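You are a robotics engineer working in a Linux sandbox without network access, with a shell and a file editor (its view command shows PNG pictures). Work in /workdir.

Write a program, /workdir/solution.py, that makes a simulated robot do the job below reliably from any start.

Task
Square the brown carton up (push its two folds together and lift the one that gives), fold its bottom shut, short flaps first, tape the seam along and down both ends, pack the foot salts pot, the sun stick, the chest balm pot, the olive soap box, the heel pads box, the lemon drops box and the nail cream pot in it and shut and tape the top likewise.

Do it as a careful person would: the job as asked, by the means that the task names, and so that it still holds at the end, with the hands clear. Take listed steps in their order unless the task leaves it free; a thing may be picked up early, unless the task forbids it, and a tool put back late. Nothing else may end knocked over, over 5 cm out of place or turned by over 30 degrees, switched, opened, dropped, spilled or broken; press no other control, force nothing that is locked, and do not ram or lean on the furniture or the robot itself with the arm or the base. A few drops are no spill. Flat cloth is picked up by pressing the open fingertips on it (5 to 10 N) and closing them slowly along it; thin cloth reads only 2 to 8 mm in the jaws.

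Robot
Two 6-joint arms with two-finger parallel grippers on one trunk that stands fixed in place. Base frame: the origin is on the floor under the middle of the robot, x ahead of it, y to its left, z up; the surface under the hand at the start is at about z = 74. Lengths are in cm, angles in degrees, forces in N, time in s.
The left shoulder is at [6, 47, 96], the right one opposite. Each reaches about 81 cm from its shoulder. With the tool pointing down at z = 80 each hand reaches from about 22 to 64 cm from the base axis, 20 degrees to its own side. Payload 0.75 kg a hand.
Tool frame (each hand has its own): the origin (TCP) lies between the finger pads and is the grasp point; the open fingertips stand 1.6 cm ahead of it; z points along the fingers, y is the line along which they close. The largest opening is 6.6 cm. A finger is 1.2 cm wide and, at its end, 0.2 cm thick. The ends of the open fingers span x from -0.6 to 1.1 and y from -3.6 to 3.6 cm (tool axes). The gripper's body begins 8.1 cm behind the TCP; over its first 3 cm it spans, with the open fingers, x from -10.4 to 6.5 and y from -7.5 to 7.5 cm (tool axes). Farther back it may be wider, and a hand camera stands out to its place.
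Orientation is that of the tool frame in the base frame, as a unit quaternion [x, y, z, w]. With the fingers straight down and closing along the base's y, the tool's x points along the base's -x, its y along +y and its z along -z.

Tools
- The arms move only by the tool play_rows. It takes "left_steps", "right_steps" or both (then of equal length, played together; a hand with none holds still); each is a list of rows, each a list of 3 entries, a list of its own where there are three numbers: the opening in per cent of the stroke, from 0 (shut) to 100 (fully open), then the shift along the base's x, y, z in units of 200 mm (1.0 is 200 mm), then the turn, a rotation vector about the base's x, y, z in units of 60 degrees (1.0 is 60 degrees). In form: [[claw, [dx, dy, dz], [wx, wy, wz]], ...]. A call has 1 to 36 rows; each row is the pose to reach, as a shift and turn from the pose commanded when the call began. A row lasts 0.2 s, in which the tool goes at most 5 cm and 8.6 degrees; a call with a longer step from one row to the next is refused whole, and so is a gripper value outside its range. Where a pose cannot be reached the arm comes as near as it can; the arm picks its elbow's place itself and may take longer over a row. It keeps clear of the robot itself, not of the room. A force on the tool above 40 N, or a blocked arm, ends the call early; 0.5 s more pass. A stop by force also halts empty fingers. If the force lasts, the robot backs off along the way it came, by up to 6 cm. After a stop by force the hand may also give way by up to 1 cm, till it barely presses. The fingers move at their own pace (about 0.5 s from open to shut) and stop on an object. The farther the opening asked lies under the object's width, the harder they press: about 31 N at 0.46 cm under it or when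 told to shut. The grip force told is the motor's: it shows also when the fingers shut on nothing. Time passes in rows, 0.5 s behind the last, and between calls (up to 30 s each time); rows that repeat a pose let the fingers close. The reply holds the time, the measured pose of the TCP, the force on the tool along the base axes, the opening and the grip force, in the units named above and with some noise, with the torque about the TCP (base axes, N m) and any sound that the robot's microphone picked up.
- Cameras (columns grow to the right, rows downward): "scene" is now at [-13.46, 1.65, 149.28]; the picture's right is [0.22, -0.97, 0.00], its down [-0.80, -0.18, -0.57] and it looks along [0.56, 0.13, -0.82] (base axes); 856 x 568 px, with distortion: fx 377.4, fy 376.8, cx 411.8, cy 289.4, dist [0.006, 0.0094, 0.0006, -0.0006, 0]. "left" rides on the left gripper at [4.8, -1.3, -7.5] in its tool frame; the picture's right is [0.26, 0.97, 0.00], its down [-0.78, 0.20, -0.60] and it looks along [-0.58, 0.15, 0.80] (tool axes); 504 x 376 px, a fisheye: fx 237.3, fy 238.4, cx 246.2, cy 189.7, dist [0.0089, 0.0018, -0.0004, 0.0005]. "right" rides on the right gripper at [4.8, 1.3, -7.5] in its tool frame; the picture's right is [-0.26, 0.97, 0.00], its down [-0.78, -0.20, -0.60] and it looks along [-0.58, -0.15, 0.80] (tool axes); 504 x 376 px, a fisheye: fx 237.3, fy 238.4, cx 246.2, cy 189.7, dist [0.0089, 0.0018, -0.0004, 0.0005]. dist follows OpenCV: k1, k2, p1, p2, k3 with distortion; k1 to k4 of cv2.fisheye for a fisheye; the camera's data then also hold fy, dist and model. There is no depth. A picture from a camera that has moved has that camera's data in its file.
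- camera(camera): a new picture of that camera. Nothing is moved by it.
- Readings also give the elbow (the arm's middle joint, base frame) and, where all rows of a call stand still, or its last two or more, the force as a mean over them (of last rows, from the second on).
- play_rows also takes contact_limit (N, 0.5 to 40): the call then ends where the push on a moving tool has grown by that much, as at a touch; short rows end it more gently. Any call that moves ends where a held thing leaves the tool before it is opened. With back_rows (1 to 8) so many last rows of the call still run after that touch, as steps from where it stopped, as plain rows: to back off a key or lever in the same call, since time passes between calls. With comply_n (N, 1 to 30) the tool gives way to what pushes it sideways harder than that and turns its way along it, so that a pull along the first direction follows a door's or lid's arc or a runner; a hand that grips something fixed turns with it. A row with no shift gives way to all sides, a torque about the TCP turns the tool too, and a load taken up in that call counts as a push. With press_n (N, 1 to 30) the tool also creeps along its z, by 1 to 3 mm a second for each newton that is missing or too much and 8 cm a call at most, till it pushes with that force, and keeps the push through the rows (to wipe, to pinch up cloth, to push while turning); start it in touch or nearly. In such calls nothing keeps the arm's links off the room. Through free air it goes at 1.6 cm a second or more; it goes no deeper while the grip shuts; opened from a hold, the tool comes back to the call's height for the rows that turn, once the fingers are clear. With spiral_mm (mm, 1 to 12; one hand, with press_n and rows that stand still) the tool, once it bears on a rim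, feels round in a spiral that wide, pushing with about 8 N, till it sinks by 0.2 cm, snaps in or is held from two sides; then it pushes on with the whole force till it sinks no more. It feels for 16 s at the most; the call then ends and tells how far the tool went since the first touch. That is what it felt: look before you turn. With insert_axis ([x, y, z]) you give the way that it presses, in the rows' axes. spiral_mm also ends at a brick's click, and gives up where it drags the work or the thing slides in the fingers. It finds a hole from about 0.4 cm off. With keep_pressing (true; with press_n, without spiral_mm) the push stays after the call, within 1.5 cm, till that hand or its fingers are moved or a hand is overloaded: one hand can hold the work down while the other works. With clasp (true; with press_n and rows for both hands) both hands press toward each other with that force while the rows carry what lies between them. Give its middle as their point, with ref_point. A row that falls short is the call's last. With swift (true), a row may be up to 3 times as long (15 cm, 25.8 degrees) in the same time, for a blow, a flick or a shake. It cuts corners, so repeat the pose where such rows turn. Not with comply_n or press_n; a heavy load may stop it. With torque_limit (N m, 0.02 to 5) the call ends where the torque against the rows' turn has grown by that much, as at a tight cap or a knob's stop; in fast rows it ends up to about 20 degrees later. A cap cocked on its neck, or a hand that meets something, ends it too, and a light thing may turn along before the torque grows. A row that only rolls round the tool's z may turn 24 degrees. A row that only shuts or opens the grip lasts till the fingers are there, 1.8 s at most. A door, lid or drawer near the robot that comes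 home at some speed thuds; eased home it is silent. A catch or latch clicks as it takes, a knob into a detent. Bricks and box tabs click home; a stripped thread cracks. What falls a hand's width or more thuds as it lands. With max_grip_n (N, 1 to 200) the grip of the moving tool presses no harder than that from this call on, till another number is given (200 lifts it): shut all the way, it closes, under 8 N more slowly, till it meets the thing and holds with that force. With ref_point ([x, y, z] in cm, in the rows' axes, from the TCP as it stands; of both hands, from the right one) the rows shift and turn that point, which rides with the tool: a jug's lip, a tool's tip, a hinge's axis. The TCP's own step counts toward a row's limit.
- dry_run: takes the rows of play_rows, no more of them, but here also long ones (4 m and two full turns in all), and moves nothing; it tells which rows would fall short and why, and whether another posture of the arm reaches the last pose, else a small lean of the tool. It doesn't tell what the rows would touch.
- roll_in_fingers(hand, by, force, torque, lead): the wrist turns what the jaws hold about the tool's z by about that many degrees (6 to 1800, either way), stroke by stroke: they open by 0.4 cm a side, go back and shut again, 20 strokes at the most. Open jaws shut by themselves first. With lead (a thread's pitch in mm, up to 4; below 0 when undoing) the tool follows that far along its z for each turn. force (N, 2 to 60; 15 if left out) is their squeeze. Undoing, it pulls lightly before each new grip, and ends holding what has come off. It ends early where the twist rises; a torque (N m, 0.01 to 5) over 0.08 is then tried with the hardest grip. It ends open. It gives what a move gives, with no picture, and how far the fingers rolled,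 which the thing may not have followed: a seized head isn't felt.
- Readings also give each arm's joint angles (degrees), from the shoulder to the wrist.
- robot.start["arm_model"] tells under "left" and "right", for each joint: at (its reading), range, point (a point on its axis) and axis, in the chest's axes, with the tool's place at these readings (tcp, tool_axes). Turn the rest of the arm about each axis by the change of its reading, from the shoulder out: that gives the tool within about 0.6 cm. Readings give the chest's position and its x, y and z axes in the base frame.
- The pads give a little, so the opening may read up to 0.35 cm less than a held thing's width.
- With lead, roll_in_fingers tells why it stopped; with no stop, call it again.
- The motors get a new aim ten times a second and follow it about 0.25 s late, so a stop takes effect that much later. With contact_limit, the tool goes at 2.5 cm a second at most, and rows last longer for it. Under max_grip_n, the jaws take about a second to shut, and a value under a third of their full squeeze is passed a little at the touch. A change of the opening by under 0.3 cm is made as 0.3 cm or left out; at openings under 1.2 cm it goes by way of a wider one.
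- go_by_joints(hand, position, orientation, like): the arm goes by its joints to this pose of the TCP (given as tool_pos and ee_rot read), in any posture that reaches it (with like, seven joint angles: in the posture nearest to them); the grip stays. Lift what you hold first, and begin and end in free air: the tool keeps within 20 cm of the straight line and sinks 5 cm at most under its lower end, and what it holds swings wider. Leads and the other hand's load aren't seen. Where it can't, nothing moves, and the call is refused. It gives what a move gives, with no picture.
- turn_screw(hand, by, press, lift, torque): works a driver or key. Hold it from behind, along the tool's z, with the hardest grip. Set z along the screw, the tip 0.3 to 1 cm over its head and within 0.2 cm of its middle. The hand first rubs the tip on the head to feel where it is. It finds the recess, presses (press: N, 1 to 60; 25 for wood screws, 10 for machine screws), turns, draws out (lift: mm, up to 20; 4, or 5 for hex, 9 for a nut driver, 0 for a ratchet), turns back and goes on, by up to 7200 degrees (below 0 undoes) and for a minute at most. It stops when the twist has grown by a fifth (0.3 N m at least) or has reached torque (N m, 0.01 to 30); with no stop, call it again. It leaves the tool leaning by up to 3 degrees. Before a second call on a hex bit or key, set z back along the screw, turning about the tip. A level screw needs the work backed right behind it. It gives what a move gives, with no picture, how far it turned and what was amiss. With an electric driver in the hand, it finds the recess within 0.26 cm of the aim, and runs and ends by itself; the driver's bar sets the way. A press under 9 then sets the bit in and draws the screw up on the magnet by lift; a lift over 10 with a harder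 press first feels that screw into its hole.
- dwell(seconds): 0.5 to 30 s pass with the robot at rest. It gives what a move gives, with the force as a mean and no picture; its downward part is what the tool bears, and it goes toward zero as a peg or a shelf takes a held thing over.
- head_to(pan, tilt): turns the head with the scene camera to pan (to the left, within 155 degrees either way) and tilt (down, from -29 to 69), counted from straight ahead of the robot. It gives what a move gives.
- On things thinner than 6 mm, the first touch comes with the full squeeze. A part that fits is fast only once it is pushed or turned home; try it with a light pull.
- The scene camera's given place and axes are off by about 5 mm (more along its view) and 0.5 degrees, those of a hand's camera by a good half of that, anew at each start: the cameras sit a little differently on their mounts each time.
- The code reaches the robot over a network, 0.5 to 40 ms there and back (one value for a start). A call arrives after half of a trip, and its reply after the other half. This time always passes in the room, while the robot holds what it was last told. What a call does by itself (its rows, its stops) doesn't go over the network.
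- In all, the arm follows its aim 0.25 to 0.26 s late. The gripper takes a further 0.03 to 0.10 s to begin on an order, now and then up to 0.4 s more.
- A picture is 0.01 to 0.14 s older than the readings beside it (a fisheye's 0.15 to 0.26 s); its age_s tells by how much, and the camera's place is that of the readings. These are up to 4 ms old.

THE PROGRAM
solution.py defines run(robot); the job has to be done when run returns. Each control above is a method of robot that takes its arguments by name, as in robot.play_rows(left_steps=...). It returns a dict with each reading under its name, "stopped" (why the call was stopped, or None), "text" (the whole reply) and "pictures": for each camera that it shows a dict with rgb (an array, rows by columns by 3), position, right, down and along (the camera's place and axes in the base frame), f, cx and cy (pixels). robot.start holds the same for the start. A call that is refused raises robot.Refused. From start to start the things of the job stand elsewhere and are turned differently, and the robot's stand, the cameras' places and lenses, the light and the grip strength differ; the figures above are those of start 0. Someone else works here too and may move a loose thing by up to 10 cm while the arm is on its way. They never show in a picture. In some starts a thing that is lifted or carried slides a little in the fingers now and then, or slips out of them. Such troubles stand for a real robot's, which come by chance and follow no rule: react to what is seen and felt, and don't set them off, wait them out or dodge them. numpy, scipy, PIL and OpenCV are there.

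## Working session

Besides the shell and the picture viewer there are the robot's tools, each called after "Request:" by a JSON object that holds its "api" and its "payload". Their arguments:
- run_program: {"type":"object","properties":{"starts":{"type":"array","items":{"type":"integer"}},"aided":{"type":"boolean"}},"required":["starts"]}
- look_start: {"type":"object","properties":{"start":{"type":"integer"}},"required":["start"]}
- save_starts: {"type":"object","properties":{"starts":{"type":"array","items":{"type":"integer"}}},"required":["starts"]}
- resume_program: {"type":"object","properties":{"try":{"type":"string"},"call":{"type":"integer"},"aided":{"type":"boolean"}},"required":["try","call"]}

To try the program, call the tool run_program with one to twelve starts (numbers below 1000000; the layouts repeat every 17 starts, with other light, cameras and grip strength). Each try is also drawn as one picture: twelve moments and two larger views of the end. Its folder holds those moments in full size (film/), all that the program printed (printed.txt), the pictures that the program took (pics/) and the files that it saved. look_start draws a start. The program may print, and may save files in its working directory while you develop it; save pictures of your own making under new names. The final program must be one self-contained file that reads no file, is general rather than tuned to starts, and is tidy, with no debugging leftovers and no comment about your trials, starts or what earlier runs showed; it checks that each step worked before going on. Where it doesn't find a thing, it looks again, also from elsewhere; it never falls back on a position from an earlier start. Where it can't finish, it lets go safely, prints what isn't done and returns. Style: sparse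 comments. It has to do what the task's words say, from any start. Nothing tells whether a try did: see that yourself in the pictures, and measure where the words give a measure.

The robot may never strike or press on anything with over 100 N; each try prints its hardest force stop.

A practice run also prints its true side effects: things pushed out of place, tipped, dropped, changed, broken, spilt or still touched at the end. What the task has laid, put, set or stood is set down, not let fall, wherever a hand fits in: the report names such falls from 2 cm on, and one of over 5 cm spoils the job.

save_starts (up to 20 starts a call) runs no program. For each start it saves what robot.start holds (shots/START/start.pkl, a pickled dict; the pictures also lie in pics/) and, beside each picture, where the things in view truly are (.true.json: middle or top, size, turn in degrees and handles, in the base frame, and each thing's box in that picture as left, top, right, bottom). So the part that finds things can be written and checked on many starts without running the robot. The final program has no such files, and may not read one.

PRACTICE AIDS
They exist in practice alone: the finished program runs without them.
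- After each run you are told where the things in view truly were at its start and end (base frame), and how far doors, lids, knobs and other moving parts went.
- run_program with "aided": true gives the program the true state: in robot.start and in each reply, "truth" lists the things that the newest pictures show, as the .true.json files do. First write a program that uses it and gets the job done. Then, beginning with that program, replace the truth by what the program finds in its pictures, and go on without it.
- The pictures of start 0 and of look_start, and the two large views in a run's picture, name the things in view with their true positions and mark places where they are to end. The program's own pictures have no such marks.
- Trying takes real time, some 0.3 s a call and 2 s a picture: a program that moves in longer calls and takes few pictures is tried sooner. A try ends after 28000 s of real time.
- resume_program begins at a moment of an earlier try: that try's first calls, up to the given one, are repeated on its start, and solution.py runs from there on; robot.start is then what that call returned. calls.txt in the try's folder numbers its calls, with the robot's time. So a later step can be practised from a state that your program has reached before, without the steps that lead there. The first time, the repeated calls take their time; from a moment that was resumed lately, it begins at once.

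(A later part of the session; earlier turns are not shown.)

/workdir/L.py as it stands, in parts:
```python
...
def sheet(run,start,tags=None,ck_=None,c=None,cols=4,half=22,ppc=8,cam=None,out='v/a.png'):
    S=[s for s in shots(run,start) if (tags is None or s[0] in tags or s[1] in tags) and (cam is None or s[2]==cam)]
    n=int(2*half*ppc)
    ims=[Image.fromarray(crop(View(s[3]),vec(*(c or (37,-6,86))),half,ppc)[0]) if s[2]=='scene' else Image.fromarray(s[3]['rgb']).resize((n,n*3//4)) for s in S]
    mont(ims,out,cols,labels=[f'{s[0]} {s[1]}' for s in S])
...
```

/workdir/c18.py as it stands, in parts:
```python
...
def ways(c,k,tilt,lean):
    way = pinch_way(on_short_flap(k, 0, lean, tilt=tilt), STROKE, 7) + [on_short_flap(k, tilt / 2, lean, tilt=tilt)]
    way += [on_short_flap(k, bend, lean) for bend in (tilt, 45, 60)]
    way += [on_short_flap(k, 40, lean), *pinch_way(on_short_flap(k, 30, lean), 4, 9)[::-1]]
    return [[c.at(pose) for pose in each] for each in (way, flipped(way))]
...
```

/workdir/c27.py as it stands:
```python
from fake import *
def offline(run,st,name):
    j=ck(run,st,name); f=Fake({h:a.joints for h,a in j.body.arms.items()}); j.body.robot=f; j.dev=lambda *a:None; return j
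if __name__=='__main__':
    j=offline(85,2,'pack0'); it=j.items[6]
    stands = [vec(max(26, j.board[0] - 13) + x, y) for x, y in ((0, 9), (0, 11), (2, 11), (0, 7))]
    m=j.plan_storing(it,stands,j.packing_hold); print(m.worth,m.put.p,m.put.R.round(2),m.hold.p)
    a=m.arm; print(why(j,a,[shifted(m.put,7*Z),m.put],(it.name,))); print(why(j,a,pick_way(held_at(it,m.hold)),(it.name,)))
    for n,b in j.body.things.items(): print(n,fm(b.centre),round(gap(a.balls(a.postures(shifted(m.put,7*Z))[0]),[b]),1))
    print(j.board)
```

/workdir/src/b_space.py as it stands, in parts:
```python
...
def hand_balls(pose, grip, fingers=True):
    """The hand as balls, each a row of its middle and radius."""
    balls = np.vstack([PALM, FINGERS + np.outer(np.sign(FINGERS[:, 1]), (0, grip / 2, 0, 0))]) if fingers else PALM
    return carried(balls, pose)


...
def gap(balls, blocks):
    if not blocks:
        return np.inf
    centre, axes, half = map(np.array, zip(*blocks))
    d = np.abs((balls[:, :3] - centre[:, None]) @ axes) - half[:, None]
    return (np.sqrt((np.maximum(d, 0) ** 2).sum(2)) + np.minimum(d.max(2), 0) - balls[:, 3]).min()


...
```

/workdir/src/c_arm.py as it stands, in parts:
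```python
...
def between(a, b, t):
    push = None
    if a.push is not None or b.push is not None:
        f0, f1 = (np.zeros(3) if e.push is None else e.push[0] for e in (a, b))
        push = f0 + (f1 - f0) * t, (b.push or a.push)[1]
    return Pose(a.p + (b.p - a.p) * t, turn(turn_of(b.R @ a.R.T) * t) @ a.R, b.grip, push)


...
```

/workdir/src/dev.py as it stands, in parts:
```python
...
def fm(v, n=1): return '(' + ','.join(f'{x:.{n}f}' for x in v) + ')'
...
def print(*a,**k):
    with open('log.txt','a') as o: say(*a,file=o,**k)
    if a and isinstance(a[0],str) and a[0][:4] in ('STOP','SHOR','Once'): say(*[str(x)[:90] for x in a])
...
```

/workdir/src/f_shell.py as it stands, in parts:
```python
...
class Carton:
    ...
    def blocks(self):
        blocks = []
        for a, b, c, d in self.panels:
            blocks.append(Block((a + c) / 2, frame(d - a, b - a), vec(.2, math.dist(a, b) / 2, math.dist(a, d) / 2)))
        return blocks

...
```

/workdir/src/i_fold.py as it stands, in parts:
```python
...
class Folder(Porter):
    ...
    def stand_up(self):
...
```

Request:
{"api": "run_program", "payload": {"starts": [0], "aided": true}}

```text
start 0: the program ran to its end; ended at 749 s after 551 calls; force stops 2, the hardest at 40 N; side effects: none; picture: runs/097_start0/film.png
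truly, at the start (base frame, cm): brown carton middle [42.1, 3.8, 75.1], turned -90.0 degrees; foot salts pot middle [58.0, 31.0, 78.6], turned 7.0 degrees; brown carton inside top [37.6, 3.8, 82.7], turned -90.0 degrees; sun stick middle [66.0, -32.1, 75.7], turned -95.0 degrees; chest balm pot middle [47.1, 28.7, 77.0], turned 162.0 degrees; olive soap box middle [39.6, 19.2, 78.6], turned -70.0 degrees; heel pads box middle [57.5, -9.6, 78.4], turned -106.0 degrees; lemon drops box middle [42.0, -31.5, 77.9], turned 17.0 degrees; nail cream pot middle [34.1, 29.8, 77.4], turned 127.0 degrees; brown carton back bottom flap middle [33.2, -11.2, 76.0], turned to 0.0 degrees (shut 90.0, open 0.0); brown carton back wall middle [42.1, -11.2, 76.0], turned to 178.0 degrees (shut 90.0, open 0.0); packing board middle [42.1, -3.7, 74.4], turned -90.0 degrees; brown carton front bottom flap middle [33.2, 3.8, 75.1], turned to 0.0 degrees (shut 90.0, open 0.0); brown carton left bottom flap middle [33.6, 7.3, 75.7], turned to 0.0 degrees (shut 90.0, open 0.0); brown carton back top flap middle [50.9, -11.2, 76.0], turned to 0.0 degrees (shut 90.0, open 0.0); brown carton left wall middle [42.1, 7.3, 75.7], turned to 2.0 degrees (shut 90.0, open 0.0)
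truly, at the end (base frame, cm): brown carton middle [28.9, -29.5, 87.5], turned 1.0 degrees; foot salts pot middle [53.6, 38.3, 78.6], turned 112.0 degrees; brown carton inside top [28.9, -21.8, 92.0], turned 1.0 degrees; sun stick middle [52.3, -55.4, 77.9], turned 135.0 degrees; chest balm pot middle [45.2, 38.3, 77.0], turned -94.0 degrees; olive soap box middle [37.3, 38.2, 78.6], turned -1.0 degrees; heel pads box middle [44.4, -55.6, 77.5], turned -180.0 degrees; lemon drops box middle [35.5, -55.2, 77.0], turned -89.0 degrees; nail cream pot middle [29.1, 38.4, 77.4], turned -142.0 degrees; brown carton front bottom flap middle [28.9, -30.3, 96.3], turned to -12.3 degrees (shut 90.0, open 0.0); brown carton right bottom flap middle [38.6, -21.7, 95.7], turned to 25.4 degrees (shut 90.0, open 0.0); brown carton right wall middle [40.3, -21.7, 87.5], turned to 88.2 degrees (shut 90.0, open 0.0); brown carton back bottom flap middle [29.2, -14.2, 96.4], turned to 2.1 degrees (shut 90.0, open 0.0); brown carton left bottom flap middle [20.2, -21.9, 95.3], turned to 36.2 degrees (shut 90.0, open 0.0); red tape gun middle [43.3, -42.8, 77.8], turned -1.0 degrees; brown carton front top flap middle [28.9, -29.4, 78.7], turned to 0.8 degrees (shut 90.0, open 0.0)
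truly, parts that move: brown carton back bottom flap turns from 90 (shut) to 0 (open) degrees: 0 at the start, 0 to 18.7 on the way, 2.1 at the end; brown carton back wall turns from 90 (shut) to 0 (open) degrees: 178 at the start, 45 to 178 on the way, 91.8 at the end; brown carton front bottom flap turns from 90 (shut) to 0 (open) degrees: 0 at the start, -32 to 2.7 on the way, -12.3 at the end; brown carton left bottom flap turns from 90 (shut) to 0 (open) degrees: 0 at the start, 0 to 74.3 on the way, 36.2 at the end; brown carton back top flap turns from 90 (shut) to 0 (open) degrees: 0 at the start, 0 to 0.8 on the way, 0.8 at the end; brown carton left wall turns from 90 (shut) to 0 (open) degrees: 2 at the start, 2 to 96.2 on the way, 88.2 at the end; brown carton left top flap turns from 90 (shut) to 0 (open) degrees: 0 at the start, 0 to 0 on the way, 0 at the end; brown carton front top flap turns from 90 (shut) to 0 (open) degrees: 0 at the start, -4.4 to 0.8 on the way, 0.8 at the end
Once more: the lemon drops box is not where it was.
Once more: the hand missed the flap.
SHORT 409 left hand  row 9 (row 9: joint 4 at its end (1 is at the shoulder); short by 0.9 cm and 8.0 degrees)
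Once more: the arms have no room to move the carton.
STOP 491 stopped in row 16 (right hand): the force on the tool passed its limit at 40 N (the readin
STOP 510 stopped in row 16 (right hand): the force on the tool passed its limit at 40 N (the readin
Once more: the arms have no room to move the carton.
FAILED 4 Failed('the arms have no room to move the carton') ['do', 'seal', 'make_ready_to_fold', 'put_in_place', 'clasp_and_move']
stage 4 call 551 cpu 41
```

```bash
cd /workdir && cut -c1-175 runs/097_start0/log.txt | head -120
```

```text
== finding the bench
== clearing the goods out of the way
63 inspect sun  True (66.9,-31.8,76.0) tilt89 [66.0, -32.1, 75.7] 89
69 sun  True 1.04 (66.9,-32.0,76.2) seen (-0.0,-0.2,0.2) tilt90 true (-1.2,-0.3,-0.3) tilt89
76 hold sun  0.80 o3.2 (-0.1,0.0,0.7) tilt1 true (-0.8,0.2,-0.5) tilt177
88 inspect foot True (58.5,31.1,78.7) tilt0 [58.0, 31.0, 78.6] 0
93 foot True 1.02 (58.6,31.1,78.7) seen (0.1,0.1,0.0) tilt0 true (-0.8,-0.1,-0.1) tilt0
100 hold foot 0.95 o4.2 (-0.5,-0.0,-0.3) tilt1 true (0.4,0.0,-0.4) tilt1
116 inspect heel True (58.0,-9.4,78.4) tilt0 [57.5, -9.6, 78.4] 0
121 heel True 0.81 (58.1,-9.2,78.5) seen (0.1,0.2,0.1) tilt0 true (-0.8,-0.2,0.0) tilt0
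128 hold heel 0.31 o2.7 (0.0,0.0,0.0) tilt1 true (1.3,-0.1,-0.5) tilt2
140 inspect ches True (47.7,28.7,77.0) tilt0 [47.1, 28.7, 77.0] 0
144 ches True 1.79 (47.6,28.7,77.1) seen (-0.1,0.0,0.1) tilt0 true (-0.9,0.0,0.0) tilt0
151 hold ches 1.46 o4.7 (-0.2,-0.0,-0.0) tilt1 true (0.6,-0.1,-0.0) tilt1
161 inspect lemo True (42.7,-31.3,77.9) tilt0 [42.0, -31.5, 77.9] 0
165 lemo True 1.21 (42.7,-31.3,78.0) seen (-0.1,0.0,0.1) tilt0 true (-1.0,-0.2,0.0) tilt0
172 hold lemo 1.17 o4.4 (-0.6,-0.0,0.2) tilt23 true (1.3,-0.2,0.0) tilt2
181 lemo False 1.38 (35.6,-55.0,77.3) seen (-1.9,0.1,-0.1) tilt17 true (-2.2,-0.0,-0.4) tilt0
Once more: the lemon drops box is not where it was.
189 inspect lemo True (36.2,-55.3,77.0) tilt0 [35.5, -55.2, 77.0] 0
194 inspect oliv True (40.2,19.2,78.7) tilt0 [39.6, 19.2, 78.6] 0
198 oliv True 1.03 (40.2,19.2,78.6) seen (0.0,-0.0,-0.0) tilt0 true (-0.9,-0.0,-0.1) tilt0
205 hold oliv 0.73 o3.0 (-0.2,-0.0,-0.4) tilt1 true (0.6,-0.1,-0.4) tilt1
213 inspect nail True (34.7,29.8,77.4) tilt0 [34.1, 29.8, 77.4] 0
217 nail True 1.41 (34.6,29.8,77.5) seen (-0.0,0.0,0.1) tilt0 true (-0.9,0.0,0.0) tilt0
223 hold nail 1.14 o3.7 (-0.5,-0.0,0.2) tilt1 true (0.5,-0.0,-0.0) tilt1
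== squaring the carton up
244 away l(0.3,0.2,-0.3)o0.2 r(-0.2,-0.0,-0.5)o1.4 a=96 bb=0 rb=-0 C[41.9, 3.4, 75.1] y-93.0 t0
246 over l(0.3,0.3,-0.2)o0.2 r(0.1,-1.1,-1.6)o1.2 a=135 fb=0 rb=-0 C[41.7, 1.1, 75.1] y-90.0 t0
248 back l(0.3,0.3,-0.1)o0.2 r(0.1,-0.1,-0.1)o3.0 a=101 bb=0 fb=0 rb=-0 C[41.3, 0.8, 75.1] y-90.0 t0
256 seen (42.0,-0.3,0.1,9.3,0.0,0.0,0.0,0.0) 129 | a=81 bb=0 lb=0 rb=-0 C[41.3, 0.8, 75.1] y-90.0 t0
== standing it up
265 pinch l(0.8,0.7,-0.8)o0.0 r(0.2,-0.0,-0.5)o6.6 a=54 bb=6 fb=1 lb=0 rb=-2 C[46.9, 0.3, 75.1] y-102.0 t0
274 seen (46.7,-3.7,-12.1,35.5,0.0,0.0,0.0,0.0) 110 | a=54 bb=6 fb=1 lb=0 rb=-2 C[46.9, 0.4, 75.1] y-102.0 t0
Once more: the hand missed the flap.
289 seen (46.7,-3.7,-12.1,35.5,0.0,0.0,0.0,0.0) 110 | a=54 bb=6 fb=1 lb=0 rb=-2 C[46.9, 0.4, 75.1] y-102.0 t0
294 pinch l(-0.0,0.0,-0.2)o0.2 r(0.4,0.1,-0.8)o6.6 a=61 bb=2 fb=1 lb=0 rb=-2 C[46.3, -0.4, 75.2] y-98.0 t2
296 carried l(-0.0,0.1,-0.1)o0.2 r(0.5,0.1,-0.7)o6.6 a=75 bb=2 fb=1 lb=0 rb=-2 C[30.3, -12.9, 88.5] y-47.0 t91
304 seen (37.9,-9.8,41.9,14.8,3.2,3.5,1.7,-1.2) 140 | a=75 bb=3 fb=1 lb=0 rb=-2 C[30.5, -13.4, 87.5] y-48.0 t90
== folding and taping its bottom
310 in l(-0.1,-0.1,0.4)o0.0 r(0.5,0.2,-0.8)o6.6 a=75 bb=3 fb=1 lb=0 rb=-2 C[30.7, -13.2, 87.9] y-48.0 t91
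312 bent l(-0.1,0.0,0.2)o0.0 r(0.5,0.2,-0.8)o6.6 a=75 bb=3 fb=1 lb=0 rb=-2 C[32.6, -11.5, 90.3] y-48.0 t102
318 seen (37.9,-9.8,41.7,15.0,2.9,3.4,1.6,-1.2) 142 | a=75 bb=3 fb=1 lb=0 rb=-2 C[30.5, -13.4, 87.5] y-48.0 t90
325 pinch l(-0.1,-0.0,-0.7)o6.6 r(-0.0,0.2,0.1)o0.2 a=84 bb=3 fb=1 lb=8 rb=-1 C[32.3, -14.0, 87.6] y-42.0 t90
327 twist l(-0.1,0.0,-0.6)o6.6 r(0.2,0.1,1.1)o0.4 a=84 bb=3 fb=-4 lb=52 rb=-1 C[32.6, -14.4, 87.8] y-41.0 t90
334 seen (38.7,-9.2,48.2,5.9,3.8,27.4,-3.2,-1.3) 136 | a=84 bb=4 fb=-2 lb=25 rb=-1 C[32.4, -14.5, 87.5] y-42.0 t90
340 pinch l(-0.2,0.1,-0.5)o6.6 r(0.2,-0.1,0.0)o0.3 a=88 bb=4 fb=-1 lb=25 rb=2 C[32.9, -15.3, 87.6] y-40.0 t90
342 twist l(-0.2,0.1,-0.5)o6.6 r(2.0,-1.6,2.7)o3.4 a=86 bb=3 fb=-1 lb=25 rb=2 C[31.3, -13.7, 87.5] y-40.0 t90
349 seen (37.0,-8.0,49.5,5.2,3.6,26.0,-3.5,1.4) 132 | a=85 bb=3 fb=-1 lb=25 rb=2 C[31.0, -13.4, 87.5] y-40.0 t90
356 pinch l(-0.2,0.1,-0.5)o6.6 r(0.1,0.0,-0.0)o0.3 a=88 bb=3 fb=-1 lb=25 rb=2 C[31.3, -14.0, 87.6] y-39.0 t90
358 twist l(-0.2,0.1,-0.5)o6.6 r(2.1,-1.5,2.7)o3.4 a=86 bb=3 fb=-1 lb=25 rb=2 C[29.8, -12.5, 87.5] y-39.0 t90
365 seen (35.3,-6.4,50.9,2.9,3.4,25.7,-3.4,1.7) 129 | a=87 bb=3 fb=-1 lb=25 rb=2 C[29.5, -12.1, 87.5] y-39.0 t90
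372 pinch l(-0.3,0.1,-0.5)o6.6 r(0.2,-0.2,0.3)o0.3 a=88 bb=3 fb=-1 lb=25 rb=2 C[29.9, -12.6, 87.6] y-38.0 t90
374 twist l(-0.2,0.2,-0.5)o6.6 r(2.2,-1.5,2.9)o3.0 a=86 bb=3 fb=-1 lb=25 rb=2 C[28.4, -11.0, 87.5] y-38.0 t90
381 seen (34.1,-5.3,51.5,4.3,3.7,26.2,-3.8,1.4) 132 | a=86 bb=3 fb=-1 lb=25 rb=2 C[28.3, -11.0, 87.5] y-38.0 t90
387 pinch l(-0.2,0.2,-0.5)o6.6 r(-0.0,0.1,-0.0)o0.2 a=86 bb=3 fb=-1 lb=25 rb=2 C[28.3, -11.0, 87.5] y-38.0 t90
389 carried l(-0.2,0.2,-0.5)o6.6 r(0.1,-0.1,-0.2)o0.2 a=85 bb=3 fb=-2 lb=25 rb=2 C[29.2, -13.2, 88.3] y-48.0 t92
397 seen (36.3,-8.2,41.8,5.9,2.8,26.6,0.7,1.7) 129 | a=84 bb=3 fb=0 lb=25 rb=2 C[29.5, -12.8, 87.5] y-48.0 t90
407 arc l(-1.3,-1.1,3.1)o6.6 r(1.7,0.1,2.6)o6.6 a=80 fb=-32 ft=-4 lb=74 rb=2 C[32.0, -12.2, 87.5] y-29.0 t90
SHORT 409 left hand  row 9 (row 9: joint 4 at its end (1 is at the shoulder); short by 0.9 cm and 8.0 degrees)
422 seen (39.2,-23.6,81.9,11.5,2.3,31.5,-12.7,-0.6) 128 | a=78 bb=3 fb=-12 lb=36 rb=-1 C[36.0, -31.0, 87.5] y-8.0 t90
428 pinch l(0.2,0.1,-0.3)o6.6 r(0.1,-0.0,-0.0)o0.3 a=87 bb=3 fb=-12 lb=36 rb=2 C[37.5, -31.8, 87.7] y-5.0 t90
430 twist l(0.2,0.1,-0.3)o6.6 r(1.3,-0.6,2.6)o3.8 a=86 bb=3 fb=-12 lb=36 rb=2 C[34.0, -31.3, 87.5] y-6.0 t90
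437 seen (36.4,-23.3,83.8,3.5,2.4,33.6,-12.3,1.0) 111 | a=87 bb=3 fb=-12 lb=36 rb=1 C[34.6, -31.0, 87.5] y-6.0 t90
444 pinch l(0.2,0.1,-0.2)o6.6 r(-0.2,-0.3,-0.0)o0.3 a=88 bb=3 fb=-12 lb=36 rb=2 C[34.7, -31.1, 87.7] y-6.0 t90
446 twist l(0.2,0.1,-0.2)o6.6 r(1.4,-0.9,2.6)o3.7 a=88 bb=3 fb=-12 lb=36 rb=2 C[31.7, -30.7, 87.5] y-8.0 t90
453 seen (33.9,-22.8,82.3,1.7,2.6,33.7,-12.4,1.5) 104 | a=89 bb=3 fb=-12 lb=36 rb=1 C[32.1, -30.4, 87.5] y-8.0 t90
460 pinch l(0.2,0.1,-0.1)o6.6 r(-0.2,-0.2,-0.2)o0.3 a=89 bb=3 fb=-12 lb=36 rb=2 C[32.0, -30.4, 87.6] y-7.0 t90
462 twist l(0.2,0.1,-0.1)o6.6 r(1.6,-0.9,2.7)o4.1 a=89 bb=3 fb=-12 lb=36 rb=3 C[29.5, -30.2, 87.7] y-9.0 t90
469 seen (31.1,-22.1,80.8,0.9,2.4,36.6,-12.3,0.7) 104 | a=89 bb=3 fb=-12 lb=36 rb=1 C[29.1, -29.8, 87.5] y-9.0 t90
Once more: the arms have no room to move the carton.
484 seen (31.2,-22.2,80.8,0.9,2.3,35.1,-12.5,0.7) 104 | a=89 bb=3 fb=-12 lb=36 rb=1 C[29.1, -29.8, 87.5] y-9.0 t90
490 pinch l(0.2,-0.2,-0.8)o6.6 r(-0.2,-0.1,0.0)o0.3 a=89 bb=3 fb=-12 lb=36 rb=2 C[29.1, -29.8, 87.6] y-8.0 t90
STOP 491 stopped in row 16 (right hand): the force on the tool passed its limit at 40 N (the readings are from after the stop); the commanded pose is now the m
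492 twist l(0.0,0.0,0.0)o6.6 r(0.0,0.0,0.0)o3.9 a=90 bb=3 fb=-12 lb=36 rb=3 C[28.0, -29.8, 87.9] y-9.0 t89
503 seen (31.5,-21.8,86.0,3.5,2.0,35.1,-12.4,1.1) 96 | a=87 bb=3 fb=-12 lb=36 rb=1 C[29.9, -29.5, 87.5] y-4.0 t90
509 pinch l(-0.1,-0.0,-0.2)o6.6 r(-0.1,0.2,-0.1)o0.3 a=88 bb=3 fb=-12 lb=36 rb=2 C[30.1, -29.6, 87.6] y-2.0 t90
STOP 510 stopped in row 16 (right hand): the force on the tool passed its limit at 40 N (the readings are from after the stop); the commanded pose is now the m
511 twist l(0.0,0.0,0.0)o6.6 r(0.0,0.0,0.0)o4.5 a=88 bb=3 fb=-12 lb=36 rb=2 C[28.1, -29.6, 88.1] y-3.0 t90
519 seen (29.8,-21.6,89.3,2.1,2.6,37.8,-10.8,0.9) 92 | a=88 bb=3 fb=-12 lb=36 rb=2 C[28.8, -29.3, 87.5] y0.0 t90
526 pinch l(0.0,0.1,-0.0)o6.6 r(0.1,-0.0,-0.3)o0.2 a=88 bb=2 fb=-12 lb=36 rb=7 C[29.4, -29.5, 87.6] y1.0 t90
528 twist l(0.0,0.1,-0.0)o6.6 r(-0.1,0.8,0.8)o0.3 a=88 bb=1 fb=-12 lb=36 rb=52 C[28.7, -28.8, 87.8] y2.0 t90
535 seen (29.7,-21.7,90.2,0.7,1.5,37.1,-12.7,42.8) 83 | a=88 bb=2 fb=-12 lb=36 rb=25 C[28.9, -29.5, 87.5] y1.0 t90
Once more: the arms have no room to move the carton.
551 seen (29.7,-21.7,90.3,0.6,1.4,35.6,-12.5,43.3) 85 | a=88 bb=2 fb=-12 lb=36 rb=25 C[28.9, -29.5, 87.5] y1.0 t90
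Traceback (most recent call last):
  File "solution.py", line 2251, in run
    END='top' if j.stage>4 else 'bottom'; print('==',S[j.stage][0]); j.do(S[j.stage][1]); j.stage+=1; save(j,f's{j.stage}')
                                                                     ~~~~^^^^^^^^^^^^^^^
  File "solution.py", line 2114, in do
    return stage()
  File "solution.py", line 1951, in seal
    self.make_ready_to_fold()
    ~~~~~~~~~~~~~~~~~~~~~~~^^
  File "solution.py", line 1808, in make_ready_to_fold
    self.put_in_place()
    ~~~~~~~~~~~~~~~~~^^
  File "solution.py", line 2037, in put_in_place
    self.clasp_and_move([goal])
    ~~~~~~~~~~~~~~~~~~~^^^^^^^^
  File "solution.py", line 2011, in clasp_and_move
    raise Failed('the arms have no room to move the carton')
<run_path>.Failed: the arms have no room to move the carton
```

```bash
cd /workdir && python - <<'E'
from c27 import *
sheet(97,0,[254,265,294,312,340,342],c=(38,-4,86),cols=3,half=24,ppc=10)
j=offline(97,0,'s3'); c=j.carton
def show(self,**ways):
    for h,w in ways.items(): print(h,[(fm((P.p-c.top)@c.R),fm(P.R[:,2]@c.R,2),fm(P.R[:,1]@c.R,2)) for P in w[:2]]); a=j.body.arms[h]
    for i,b in enumerate(c.blocks()): print(i,[round(gap(hand_balls(between(w[0],w[1],t),4.5),[b]),1) for t in (0,.3,.6,1)],end='; ')
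    raise SystemExit
Folder.approach=show; j.stand_up()
E
```

```text
left [('(8.3,5.6,9.2)', '(-0.08,-0.82,-0.57)', '(0.99,0.00,-0.14)'), ('(7.7,-0.9,4.6)', '(-0.08,-0.82,-0.57)', '(0.99,0.00,-0.14)')]
0 [np.float64(1.5), np.float64(1.5), np.float64(-0.1), np.float64(-1.9)]; 1 [np.float64(2.1), np.float64(1.6), np.float64(-0.3), np.float64(-0.7)]; 2 [np.float64(11.1), np.float64(10.2), np.float64(9.5), np.float64(8.7)]; 3 [np.float64(15.8), np.float64(13.8), np.float64(11.8), np.float64(9.2)]; 4 [np.float64(7.5), np.float64(6.2), np.float64(4.9), np.float64(2.9)]; 5 [np.float64(9.2), np.float64(7.2), np.float64(5.3), np.float64(3.4)]; 6 [np.float64(15.1), np.float64(14.1), np.float64(13.1), np.float64(12.0)]; 7 [np.float64(18.1), np.float64(15.8), np.float64(13.4), np.float64(10.2)]; 8 [np.float64(17.4), np.float64(16.0), np.float64(14.7), np.float64(12.8)]; 9 [np.float64(17.9), np.float64(16.2), np.float64(14.6), np.float64(12.8)]; 10 [np.float64(22.2), np.float64(21.0), np.float64(19.8), np.float64(18.3)]; 11 [np.float64(23.9), np.float64(21.6), np.float64(19.3), np.float64(16.2)]; 
```

View /workdir/v/a.png

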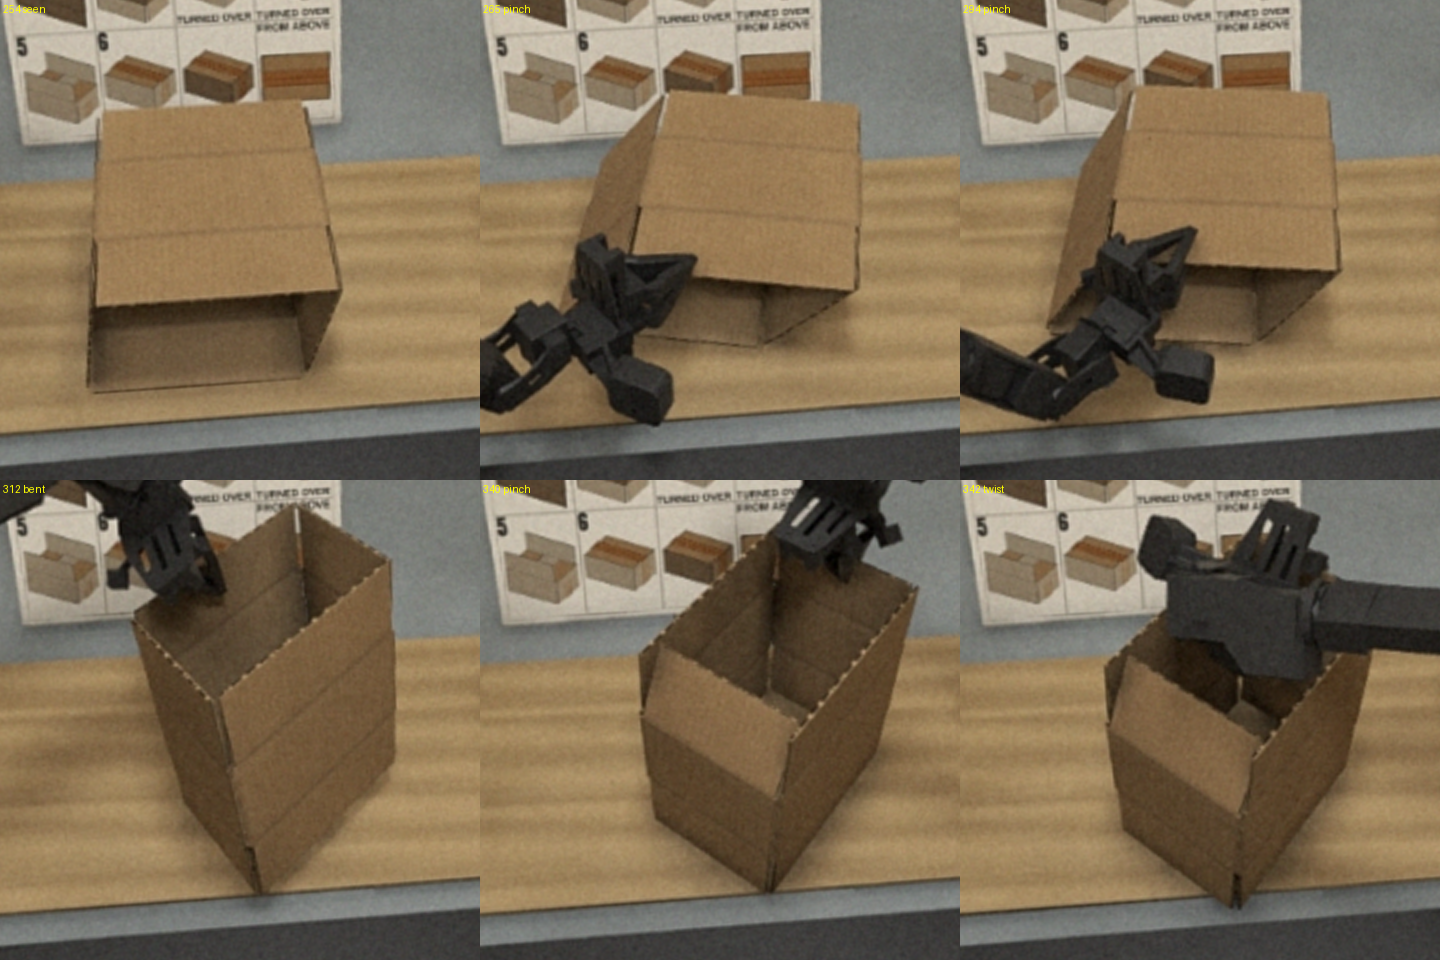

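```bash
cd /workdir && wc -l src/*.py && cat src/i_fold.py
```

```text
    91 src/a_geom.py
   174 src/b_space.py
   318 src/c_arm.py
    87 src/d_fit.py
   122 src/dev.py
   128 src/e_calib.py
   219 src/f_items.py
   150 src/f_shell.py
   136 src/g_bench.py
   219 src/h_goods.py
   286 src/i_fold.py
   157 src/j_tape.py
    73 src/k_turn.py
    50 src/l_pack.py
    31 src/m_job.py
  2241 total


# ---------------------------------------------------------------- squaring and folding

FOLD_A, FOLD_B, FOLD_C = 18.5, -3.5, -18.4
WORK = {'bottom up': vec(36, -8, 42), 'upright': vec(41, -8, 46)}
HOLDING = (-2.5, 2.5, 1.1)
WATCH = {'left': Pose(vec(34, 21, 109), rz(-80) @ ry(-10) @ DOWN, STROKE), 'right': Pose(vec(40, -37, 109), rz(90) @ ry(-10) @ DOWN, STROKE)}


def flipped(way):
    return [pose._replace(R=pose.R @ rz(180)) for pose in way]


def pinch_way(pose, grip=4.5, back=8):
    pose = pose._replace(grip=grip)
    return [shifted(pose, -back * pose.R[:, 2]), pose]


def on_long_flap(side, along, slant, grip=0):
    """Pinches the far (1) or near (-1) long flap from above, slanting along the seam."""
    return tip_at((side * WIDE, along, 3.7), frame((0, sin(slant), -cos(slant)), X), grip)


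def on_short_flap(k, bend, lean, grip=0, tilt=None):
    """Pinches the short flap at end k, bent inward so far; lean turns the hand in the flap's plane."""
    R = rx(k * (bend if tilt is None else tilt)) @ ry(lean) @ DOWN
    return tip_at(vec(.6 * sin(-lean), k * (LONG - 4.5 * sin(bend)), 4.5 * cos(bend)), R, grip)


def straddling(k, inward, up, roll=0, grip=STROKE, press=0, pitch=32):
    """One finger's tip over the short flap at end k, the other outside the near long flap."""
    span = -X * cos(roll) + vec(0, -k * sin(pitch), cos(pitch)) * sin(roll)
    R = frame((0, -k * cos(pitch), -sin(pitch)), -k * span)
    return tip_at(vec(-4, k * (LONG - inward), up) + span * (grip / 2 + .1), R, grip, (-press * Z, TIP * Z))


def latching_way(k, rest):
    """One finger folds the short flap and bears on the carton; the other rolls the long flap over it; both let go."""
    def touch(bend, off=.6):
        return 5.6 * sin(bend) - off * cos(bend), 5.6 * cos(bend) + off * sin(bend)

    fold = [(-4, 10), (-3, touch(rest, 2)[1]), *(touch(bend) for bend in np.linspace(rest, 105, 8)), (4.3, -1.6, 0, STROKE, 12)]
    roll = [(4.3 - 1.8 * t, -1.6 + 1.2 * t, 90 * t, min(STROKE, 9 - 4.8 * t), 12) for t in np.linspace(0, 1, 7)[1:]]
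    leave = [(2.5, -.4, 85, STROKE, 4), (0, .8, 85), (-4, 3.5, 80), (-6, 10, 60)]
    return [straddling(k, *step) for step in fold + roll + leave]


def poking(k, slant, out, radius, off):
    """Shut fingers from end k at the far (k = 1) or near long flap, when that is bent out so far; off counts inward."""
    pitch, heading = slant
    point = (k * (WIDE + radius * sin(out) - off * cos(out)), 0, .4 + radius * cos(out) + off * sin(out))
    return tip_at(point, rz(heading) @ frame((0, -k * cos(pitch), -sin(pitch)), k * X), 0)


def bending(rest, goal):
    """Steps for poking that leave a flap, which rests so far out, at a goal; it springs back by some 20 degrees and more."""
    if goal > rest:
        to = max(goal + 16, 2 * goal + 8)
        leave = [(.8 * to - 4, 5.5, .5), (goal + 8, 5.5, 1), (goal - 10, 6, 3), (goal - 20, 12, 3)]
        return [(rest, 10, 2.8), (rest, 5.5, 2.6), *((out, 5.5, .3) for out in np.linspace(rest, to, 11)), *leave]
    leave = [(goal - 15, 5.8, -1.2), (goal + 6, 6, -2), (goal + 6, 9, -2), (goal + 6, 11, -2)]
    return [(rest - 12, 12.5, -3), (rest, 7.2, -2.8), *((out, 5.8, -1.2) for out in np.linspace(rest, goal - 34, 11)), *leave]


def over_flaps(x, y, z, press=0):
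    """Shut fingers that lie slantwise across the long flaps."""
    d = -vec(sin(50), cos(50), 0)
    return tip_at((x, y, z), frame(d * cos(19) - Z * sin(19), np.cross(d, Z)), 0, (-press * Z, TIP * Z))


def sweeping(rest):
    """Steps for over_flaps that push the far long flap in, ride over its edge and come to lie across both."""
    arc = [(WIDE - 5.5 * sin(bend) + off * cos(bend), -1, .9 + 5.5 * cos(bend) + off * sin(bend))
           for bend, off in ((rest, 3), *((bend, .2) for bend in np.linspace(rest, max(rest, 50), 5)))]
    return [(arc[0][0] + 3, 4, 12), *arc, (.5, -1, 6), (-2, 1, 5.6), (-3, 2.5, 3.4)]


class Folder(Porter):
    def note_carton(self, carton):
        self.carton = carton
        self.body.things['carton'] = carton.block()

    def watch(self, *arms):
        """Draws these hands back to where they overlook the carton; returns their views and the head's."""
        for arm in arms:
            self.body.travel(arm, WATCH[arm.side])
        return [self.look()] + [self.look(arm) for arm in arms]

    def see_carton(self, *arms):
        """Finds the carton near where it should be; looks again, and farther round, if it doesn't show well."""
        for within in (1, 2):
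            views = self.watch(*arms or (self.left, self.right))
            carton, score = self.carton.found(views, within); self.score = score
            if score > 25 * len(views):
                self.note_carton(carton)
                return carton
        raise Failed('the carton is not to be made out')

    def both(self, way, **how):
        """Moves both hands; the way is a function of the arm."""
        return self.body.go(**{arm.side: way(arm) for arm in (self.left, self.right)}, **how)

    def follow(self, ways, part, **how):
        return self.body.go(**{side: way[part] for side, way in ways.items()}, **how)

    def roomiest(self, arm, ways, enough=1.2, touched=('carton',)):
        """The first of these ways that leaves the arm enough room, else the one that leaves most."""
        blocks = self.body.obstacles(*touched)
        rated = [(min(self.leeway(arm, way, blocks, 0), enough), way) for way in ways]
        leeway, way = max(rated, key=lambda entry: entry[0])
        if leeway <= 0:
            raise Failed(f'the {arm.side} arm has no room at the {next(iter(touched))}')
        return way

    def approach(self, **ways):
        """Brings the hands to where their ways begin, from above if there is no plain route."""
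        body = self.body
        for side, way in ways.items():
            try:
                body.travel(body.arms[side], way[0], way[1:])
            except Failed:
                body.travel(body.arms[side], shifted(way[0], 9 * Z), way)
                body.move(body.arms[side], way[0])
        body.settle(*(body.arms[side] for side in ways))

    def open_out(self, fork):
        """Pushes the two folds together and swings the one that gives up and over."""
        body, F = self.body, rz(self.flat[2])

        def tips(k, y, z, inward=0, up=0):
            grip = .25 if k > 0 else fork
            point = F @ (0, y + k * .4 * (grip + .4), z + .3 * (grip + .4)) + (*self.flat[:2], BOARD)
            return tip_at(point, F @ rx(-36 * k) @ DOWN, grip, (F @ (0, -k * inward, up), TIP * Z))

        def swing(angle, inward=0, up=0):
            return tips(-1, FOLD_B - 15 * cos(angle), 15 * sin(angle), inward, up)

        edge = {1: FOLD_A, -1: FOLD_C}
        rise = ((8, 22, 10), (15, 17, 7), (25, 14, 4), (40, 10, 0), (55, 8, 0), (70, 7, 0), (85, 5, -5))
        over = [swing(angle, 0, -20) for angle in (95, 110, 120, 128)]
        back = [swing(angle, 0, -7) for angle in (120, 110, 100)] + [swing(96)._replace(grip=3)]
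        self.approach(left=[tips(1, FOLD_A + 2, 4), tips(1, FOLD_A, 0)], right=[tips(-1, FOLD_C - 2, 4), *(swing(*s) for s in rise), *over])
        self.both(lambda arm: tips(arm.sign, edge[arm.sign] + 1.8 * arm.sign, 0, 0, -9), speed=1.2)
        self.both(lambda arm: [tips(arm.sign, edge[arm.sign], 0, push, -9) for push in (3, 22)], speed=.4)
        body.go(left=[tips(1, FOLD_A, 0, push, -9) for _, push, _ in rise], right=[swing(*step) for step in rise], speed=.7)
        body.go(left=tips(1, FOLD_A + 1, 0), right=over[0], speed=1)
        body.move(self.left, [tips(1, FOLD_A + 8, 4), tips(1, FOLD_A + 14, 22)]); self.dev('away')
        body.move(self.right, over[1:], speed=1, hold=2); self.dev('over')
        body.move(self.right, back, speed=1, hold=2); self.dev('back')
        body.move(self.right, [shifted(back[-1], F @ (0, -y, z)) for y, z in ((2.5, 1), (4, 3.5), (10, 8))], speed=1)

    def square_up(self):
        for fork in (1.15, 1.4, .9, 1.15, 1.6):
            if self.carton:
                break
            self.park(self.left, self.right)
            self.note_flat(find_flat(self.look(), self.flat))
            self.open_out(fork)
            self.note_carton(Carton('lying', *(rz(self.flat[2]) @ (0, 5.5, 0))[:2] + self.flat[:2], self.flat[2], 4))
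            try:
                self.see_carton()
            except Failed:
                self.carton = None
        if self.carton is None or abs(self.carton.skew) > 20:
            raise Failed('the carton does not open out')

    def carry(self, arm, holds, goal):
        """Takes the carton by a flap, in the best of these ways, and stands it at a goal."""
        start, ways = self.carton, []
        corners = (start.panels.reshape(-1, 3) - start.centre) @ start.R
        for hold, dip in holds:
            way = pinch_way(start.at(hold._replace(R=ry(dip) @ hold.R)))
            for t, clear in [(t, 2.5) for t in np.linspace(0, 1, 11)] + [(1, 1), (1, -.2)]:
                R = rz(start.yaw + (goal.yaw - start.yaw) * t) @ ry(-90 * (1 - t) * (start.stance == 'lying'))
                centre = vec(*start.place + (goal.place - start.place) * t, BOARD + clear - (corners @ R.T)[:, 2].min())
                way.append(Pose(centre + R @ (hold.p + HINGES[LEFT] * Z), R @ ry(dip * max(0, 1 - 3 * t)) @ hold.R, 0))
            ways.append(way)
        way = self.roomiest(arm, ways)
        self.approach(**{arm.side: way})
        self.body.move(arm, way[1], speed=1.5, options=FIRM)
        self.body.grip(arm, 0); self.dev('pinch')
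        held = .1 < arm.opening < .9
        if held:
            self.body.move(arm, way[2:-1], speed=1.6, spin=6); self.dev('carried')
            self.body.move(arm, way[-1], speed=.5, hold=1)
            self.note_carton(goal)
        self.body.grip(arm, 4)
        self.body.move(arm, pinch_way(arm.aim, 4, 9)[0], speed=2)
        return held

    def stand_up(self):
        skew = self.carton.skew
        holds = [on_long_flap(1, along - WIDE * sin(skew), slant) for slant, along in ((-30, 2.5), (-45, 0), (-55, -1))]
        holds = [(hold, dip) for dip in (0, 8, 15, 22) for hold in holds + flipped(holds)]
        held = self.carton.stance != 'lying' or self.carry(self.left, holds, Carton('bottom up', *WORK['bottom up'], skew))
        self.see_carton()
        if not held:
            raise Failed('the hand missed the flap')

    def crease_short_flap(self, k):
        """Twists a short flap inward: that braces the tube, which a push would fold flat again."""
        body, arm, ways = self.body, self.right, []
        for tilt, lean in itertools.product((10, 20, 30), (0, -20, 20)):
            way = pinch_way(on_short_flap(k, 0, lean, tilt=tilt), STROKE, 7) + [on_short_flap(k, tilt / 2, lean, tilt=tilt)]
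            way += [on_short_flap(k, bend, lean) for bend in (tilt, 45, 60)]
            way += [on_short_flap(k, 40, lean), *pinch_way(on_short_flap(k, 30, lean), 4, 9)[::-1]]
            ways += [[self.carton.at(pose) for pose in each] for each in (way, flipped(way))]
        way = self.roomiest(arm, ways)
        self.approach(**{arm.side: way})
        body.move(arm, way[1], speed=2, options=FIRM)
        body.move(arm, way[2], hold=3); self.dev('pinch')
        body.move(arm, way[3:6], speed=1, spin=4, hold=2); self.dev('twist')
        body.move(arm, way[6:8], speed=1, spin=5, hold=2)
        body.move(arm, way[8], speed=2)
        self.note_carton(self.carton.changed(24 * np.eye(8)[4 + (LEFT if k > 0 else RIGHT)]))

    def set_long_flaps(self, goal, least, most):
        """Bends the long flaps out to a goal unless they are between these angles; both at once, so that the pushes cancel."""
        for _ in range(4):
            carton, ways, flaps = self.carton, {}, self.carton.flaps.copy()
            for arm, flap in ((self.left, FAR), (self.right, NEAR)):
                if not least <= -flaps[flap] <= most:
                    options = [[carton.at(poking(arm.sign, slant, *step)) for step in bending(-flaps[flap], goal)]
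                               for slant in ((55, -30), (45, -40), (60, 0))]
                    ways[arm.side] = self.roomiest(arm, options + [flipped(way) for way in options])
                    flaps[flap] = -goal
            if not ways:
                return
            self.approach(**ways)
            self.follow(ways, slice(1, 2), speed=1.5); self.dev('in')
            self.follow(ways, slice(2, -4), speed=.9, hold=2); self.dev('bent')
            self.follow(ways, slice(-4, None), speed=1.5)
            self.note_carton(carton.with_flaps(flaps))
            self.see_carton()
        raise Failed('the long flaps do not stay where they are bent')

    def borne(self, *arms):
        """Whether these hands, which press down, have met something at the height that was meant."""
        return all(abs(arm.pose.p[2] - arm.aim.p[2] - .4) < 1.4 for arm in arms)

    def hold_down(self, *steps, speed=1.2):
        return self.body.move(self.left, [self.carton.at(over_flaps(*step)) for step in steps], speed=speed)

    def fold_flaps(self):
        """Folds the short flaps and the near long one; the right hand keeps them so till the left has brought the far one."""
        body, carton, ways = self.body, self.carton, {}
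        for arm, flap in ((self.left, LEFT), (self.right, RIGHT)):
            way = [carton.at(pose) for pose in latching_way(arm.sign, carton.flaps[flap])]
            ways[arm.side] = self.roomiest(arm, (way, flipped(way)))
        self.approach(**ways)
        if not (self.follow(ways, slice(1, 11), speed=1, hold=1) and (self.dev('arc') or self.borne(self.left, self.right))):
            self.follow(ways, slice(1, None, -1), speed=1.5)
            return False
        self.follow(ways, slice(11, 17), speed=1, spin=6, hold=1); self.dev('roll')
        body.move(self.left, ways['left'][17:], speed=1.2); self.dev('left out')
        self.note_carton(carton.with_flaps((carton.flaps[FAR], 88, 66, 95)))
        latched = self.see_carton(self.left).flaps[NEAR] > 35
        if latched:
            sweep = sweeping(self.carton.flaps[FAR])
            self.approach(left=[self.carton.at(over_flaps(*step)) for step in sweep])
            latched = self.hold_down(*sweep[1:]); self.dev('across')
        body.move(self.right, ways['right'][17:], speed=1.2); self.dev('right out')
        if latched:
            latched = self.hold_down(HOLDING, (*HOLDING, 20), speed=1) and self.borne(self.left); self.dev('down')
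        if latched:
            self.note_carton(self.carton.with_flaps((90,) * 4))
        return latched

    def reopened(self):
        """Draws the left hand away from flaps that are not fast, and sees how they have sprung back."""
        if self.left.aim.push:
            self.hold_down(HOLDING, (2, 3, 5), (12, 4, 12))
        self.note_carton(self.carton.with_flaps((20, 45, 20, 45)))
        self.see_carton()

    def make_ready_to_fold(self):
        shorts = (LEFT, RIGHT)
        if min(self.carton.flaps[[LEFT, RIGHT]]) < 12:
            self.set_long_flaps(4, -3, 14)
        for k, flap in zip((1, -1), shorts):
            for _ in range(3 * (self.carton.stance == 'bottom up')):
                if self.carton.flaps[flap] < 12:
                    self.crease_short_flap(k)
                    self.see_carton()
        self.put_in_place()
```

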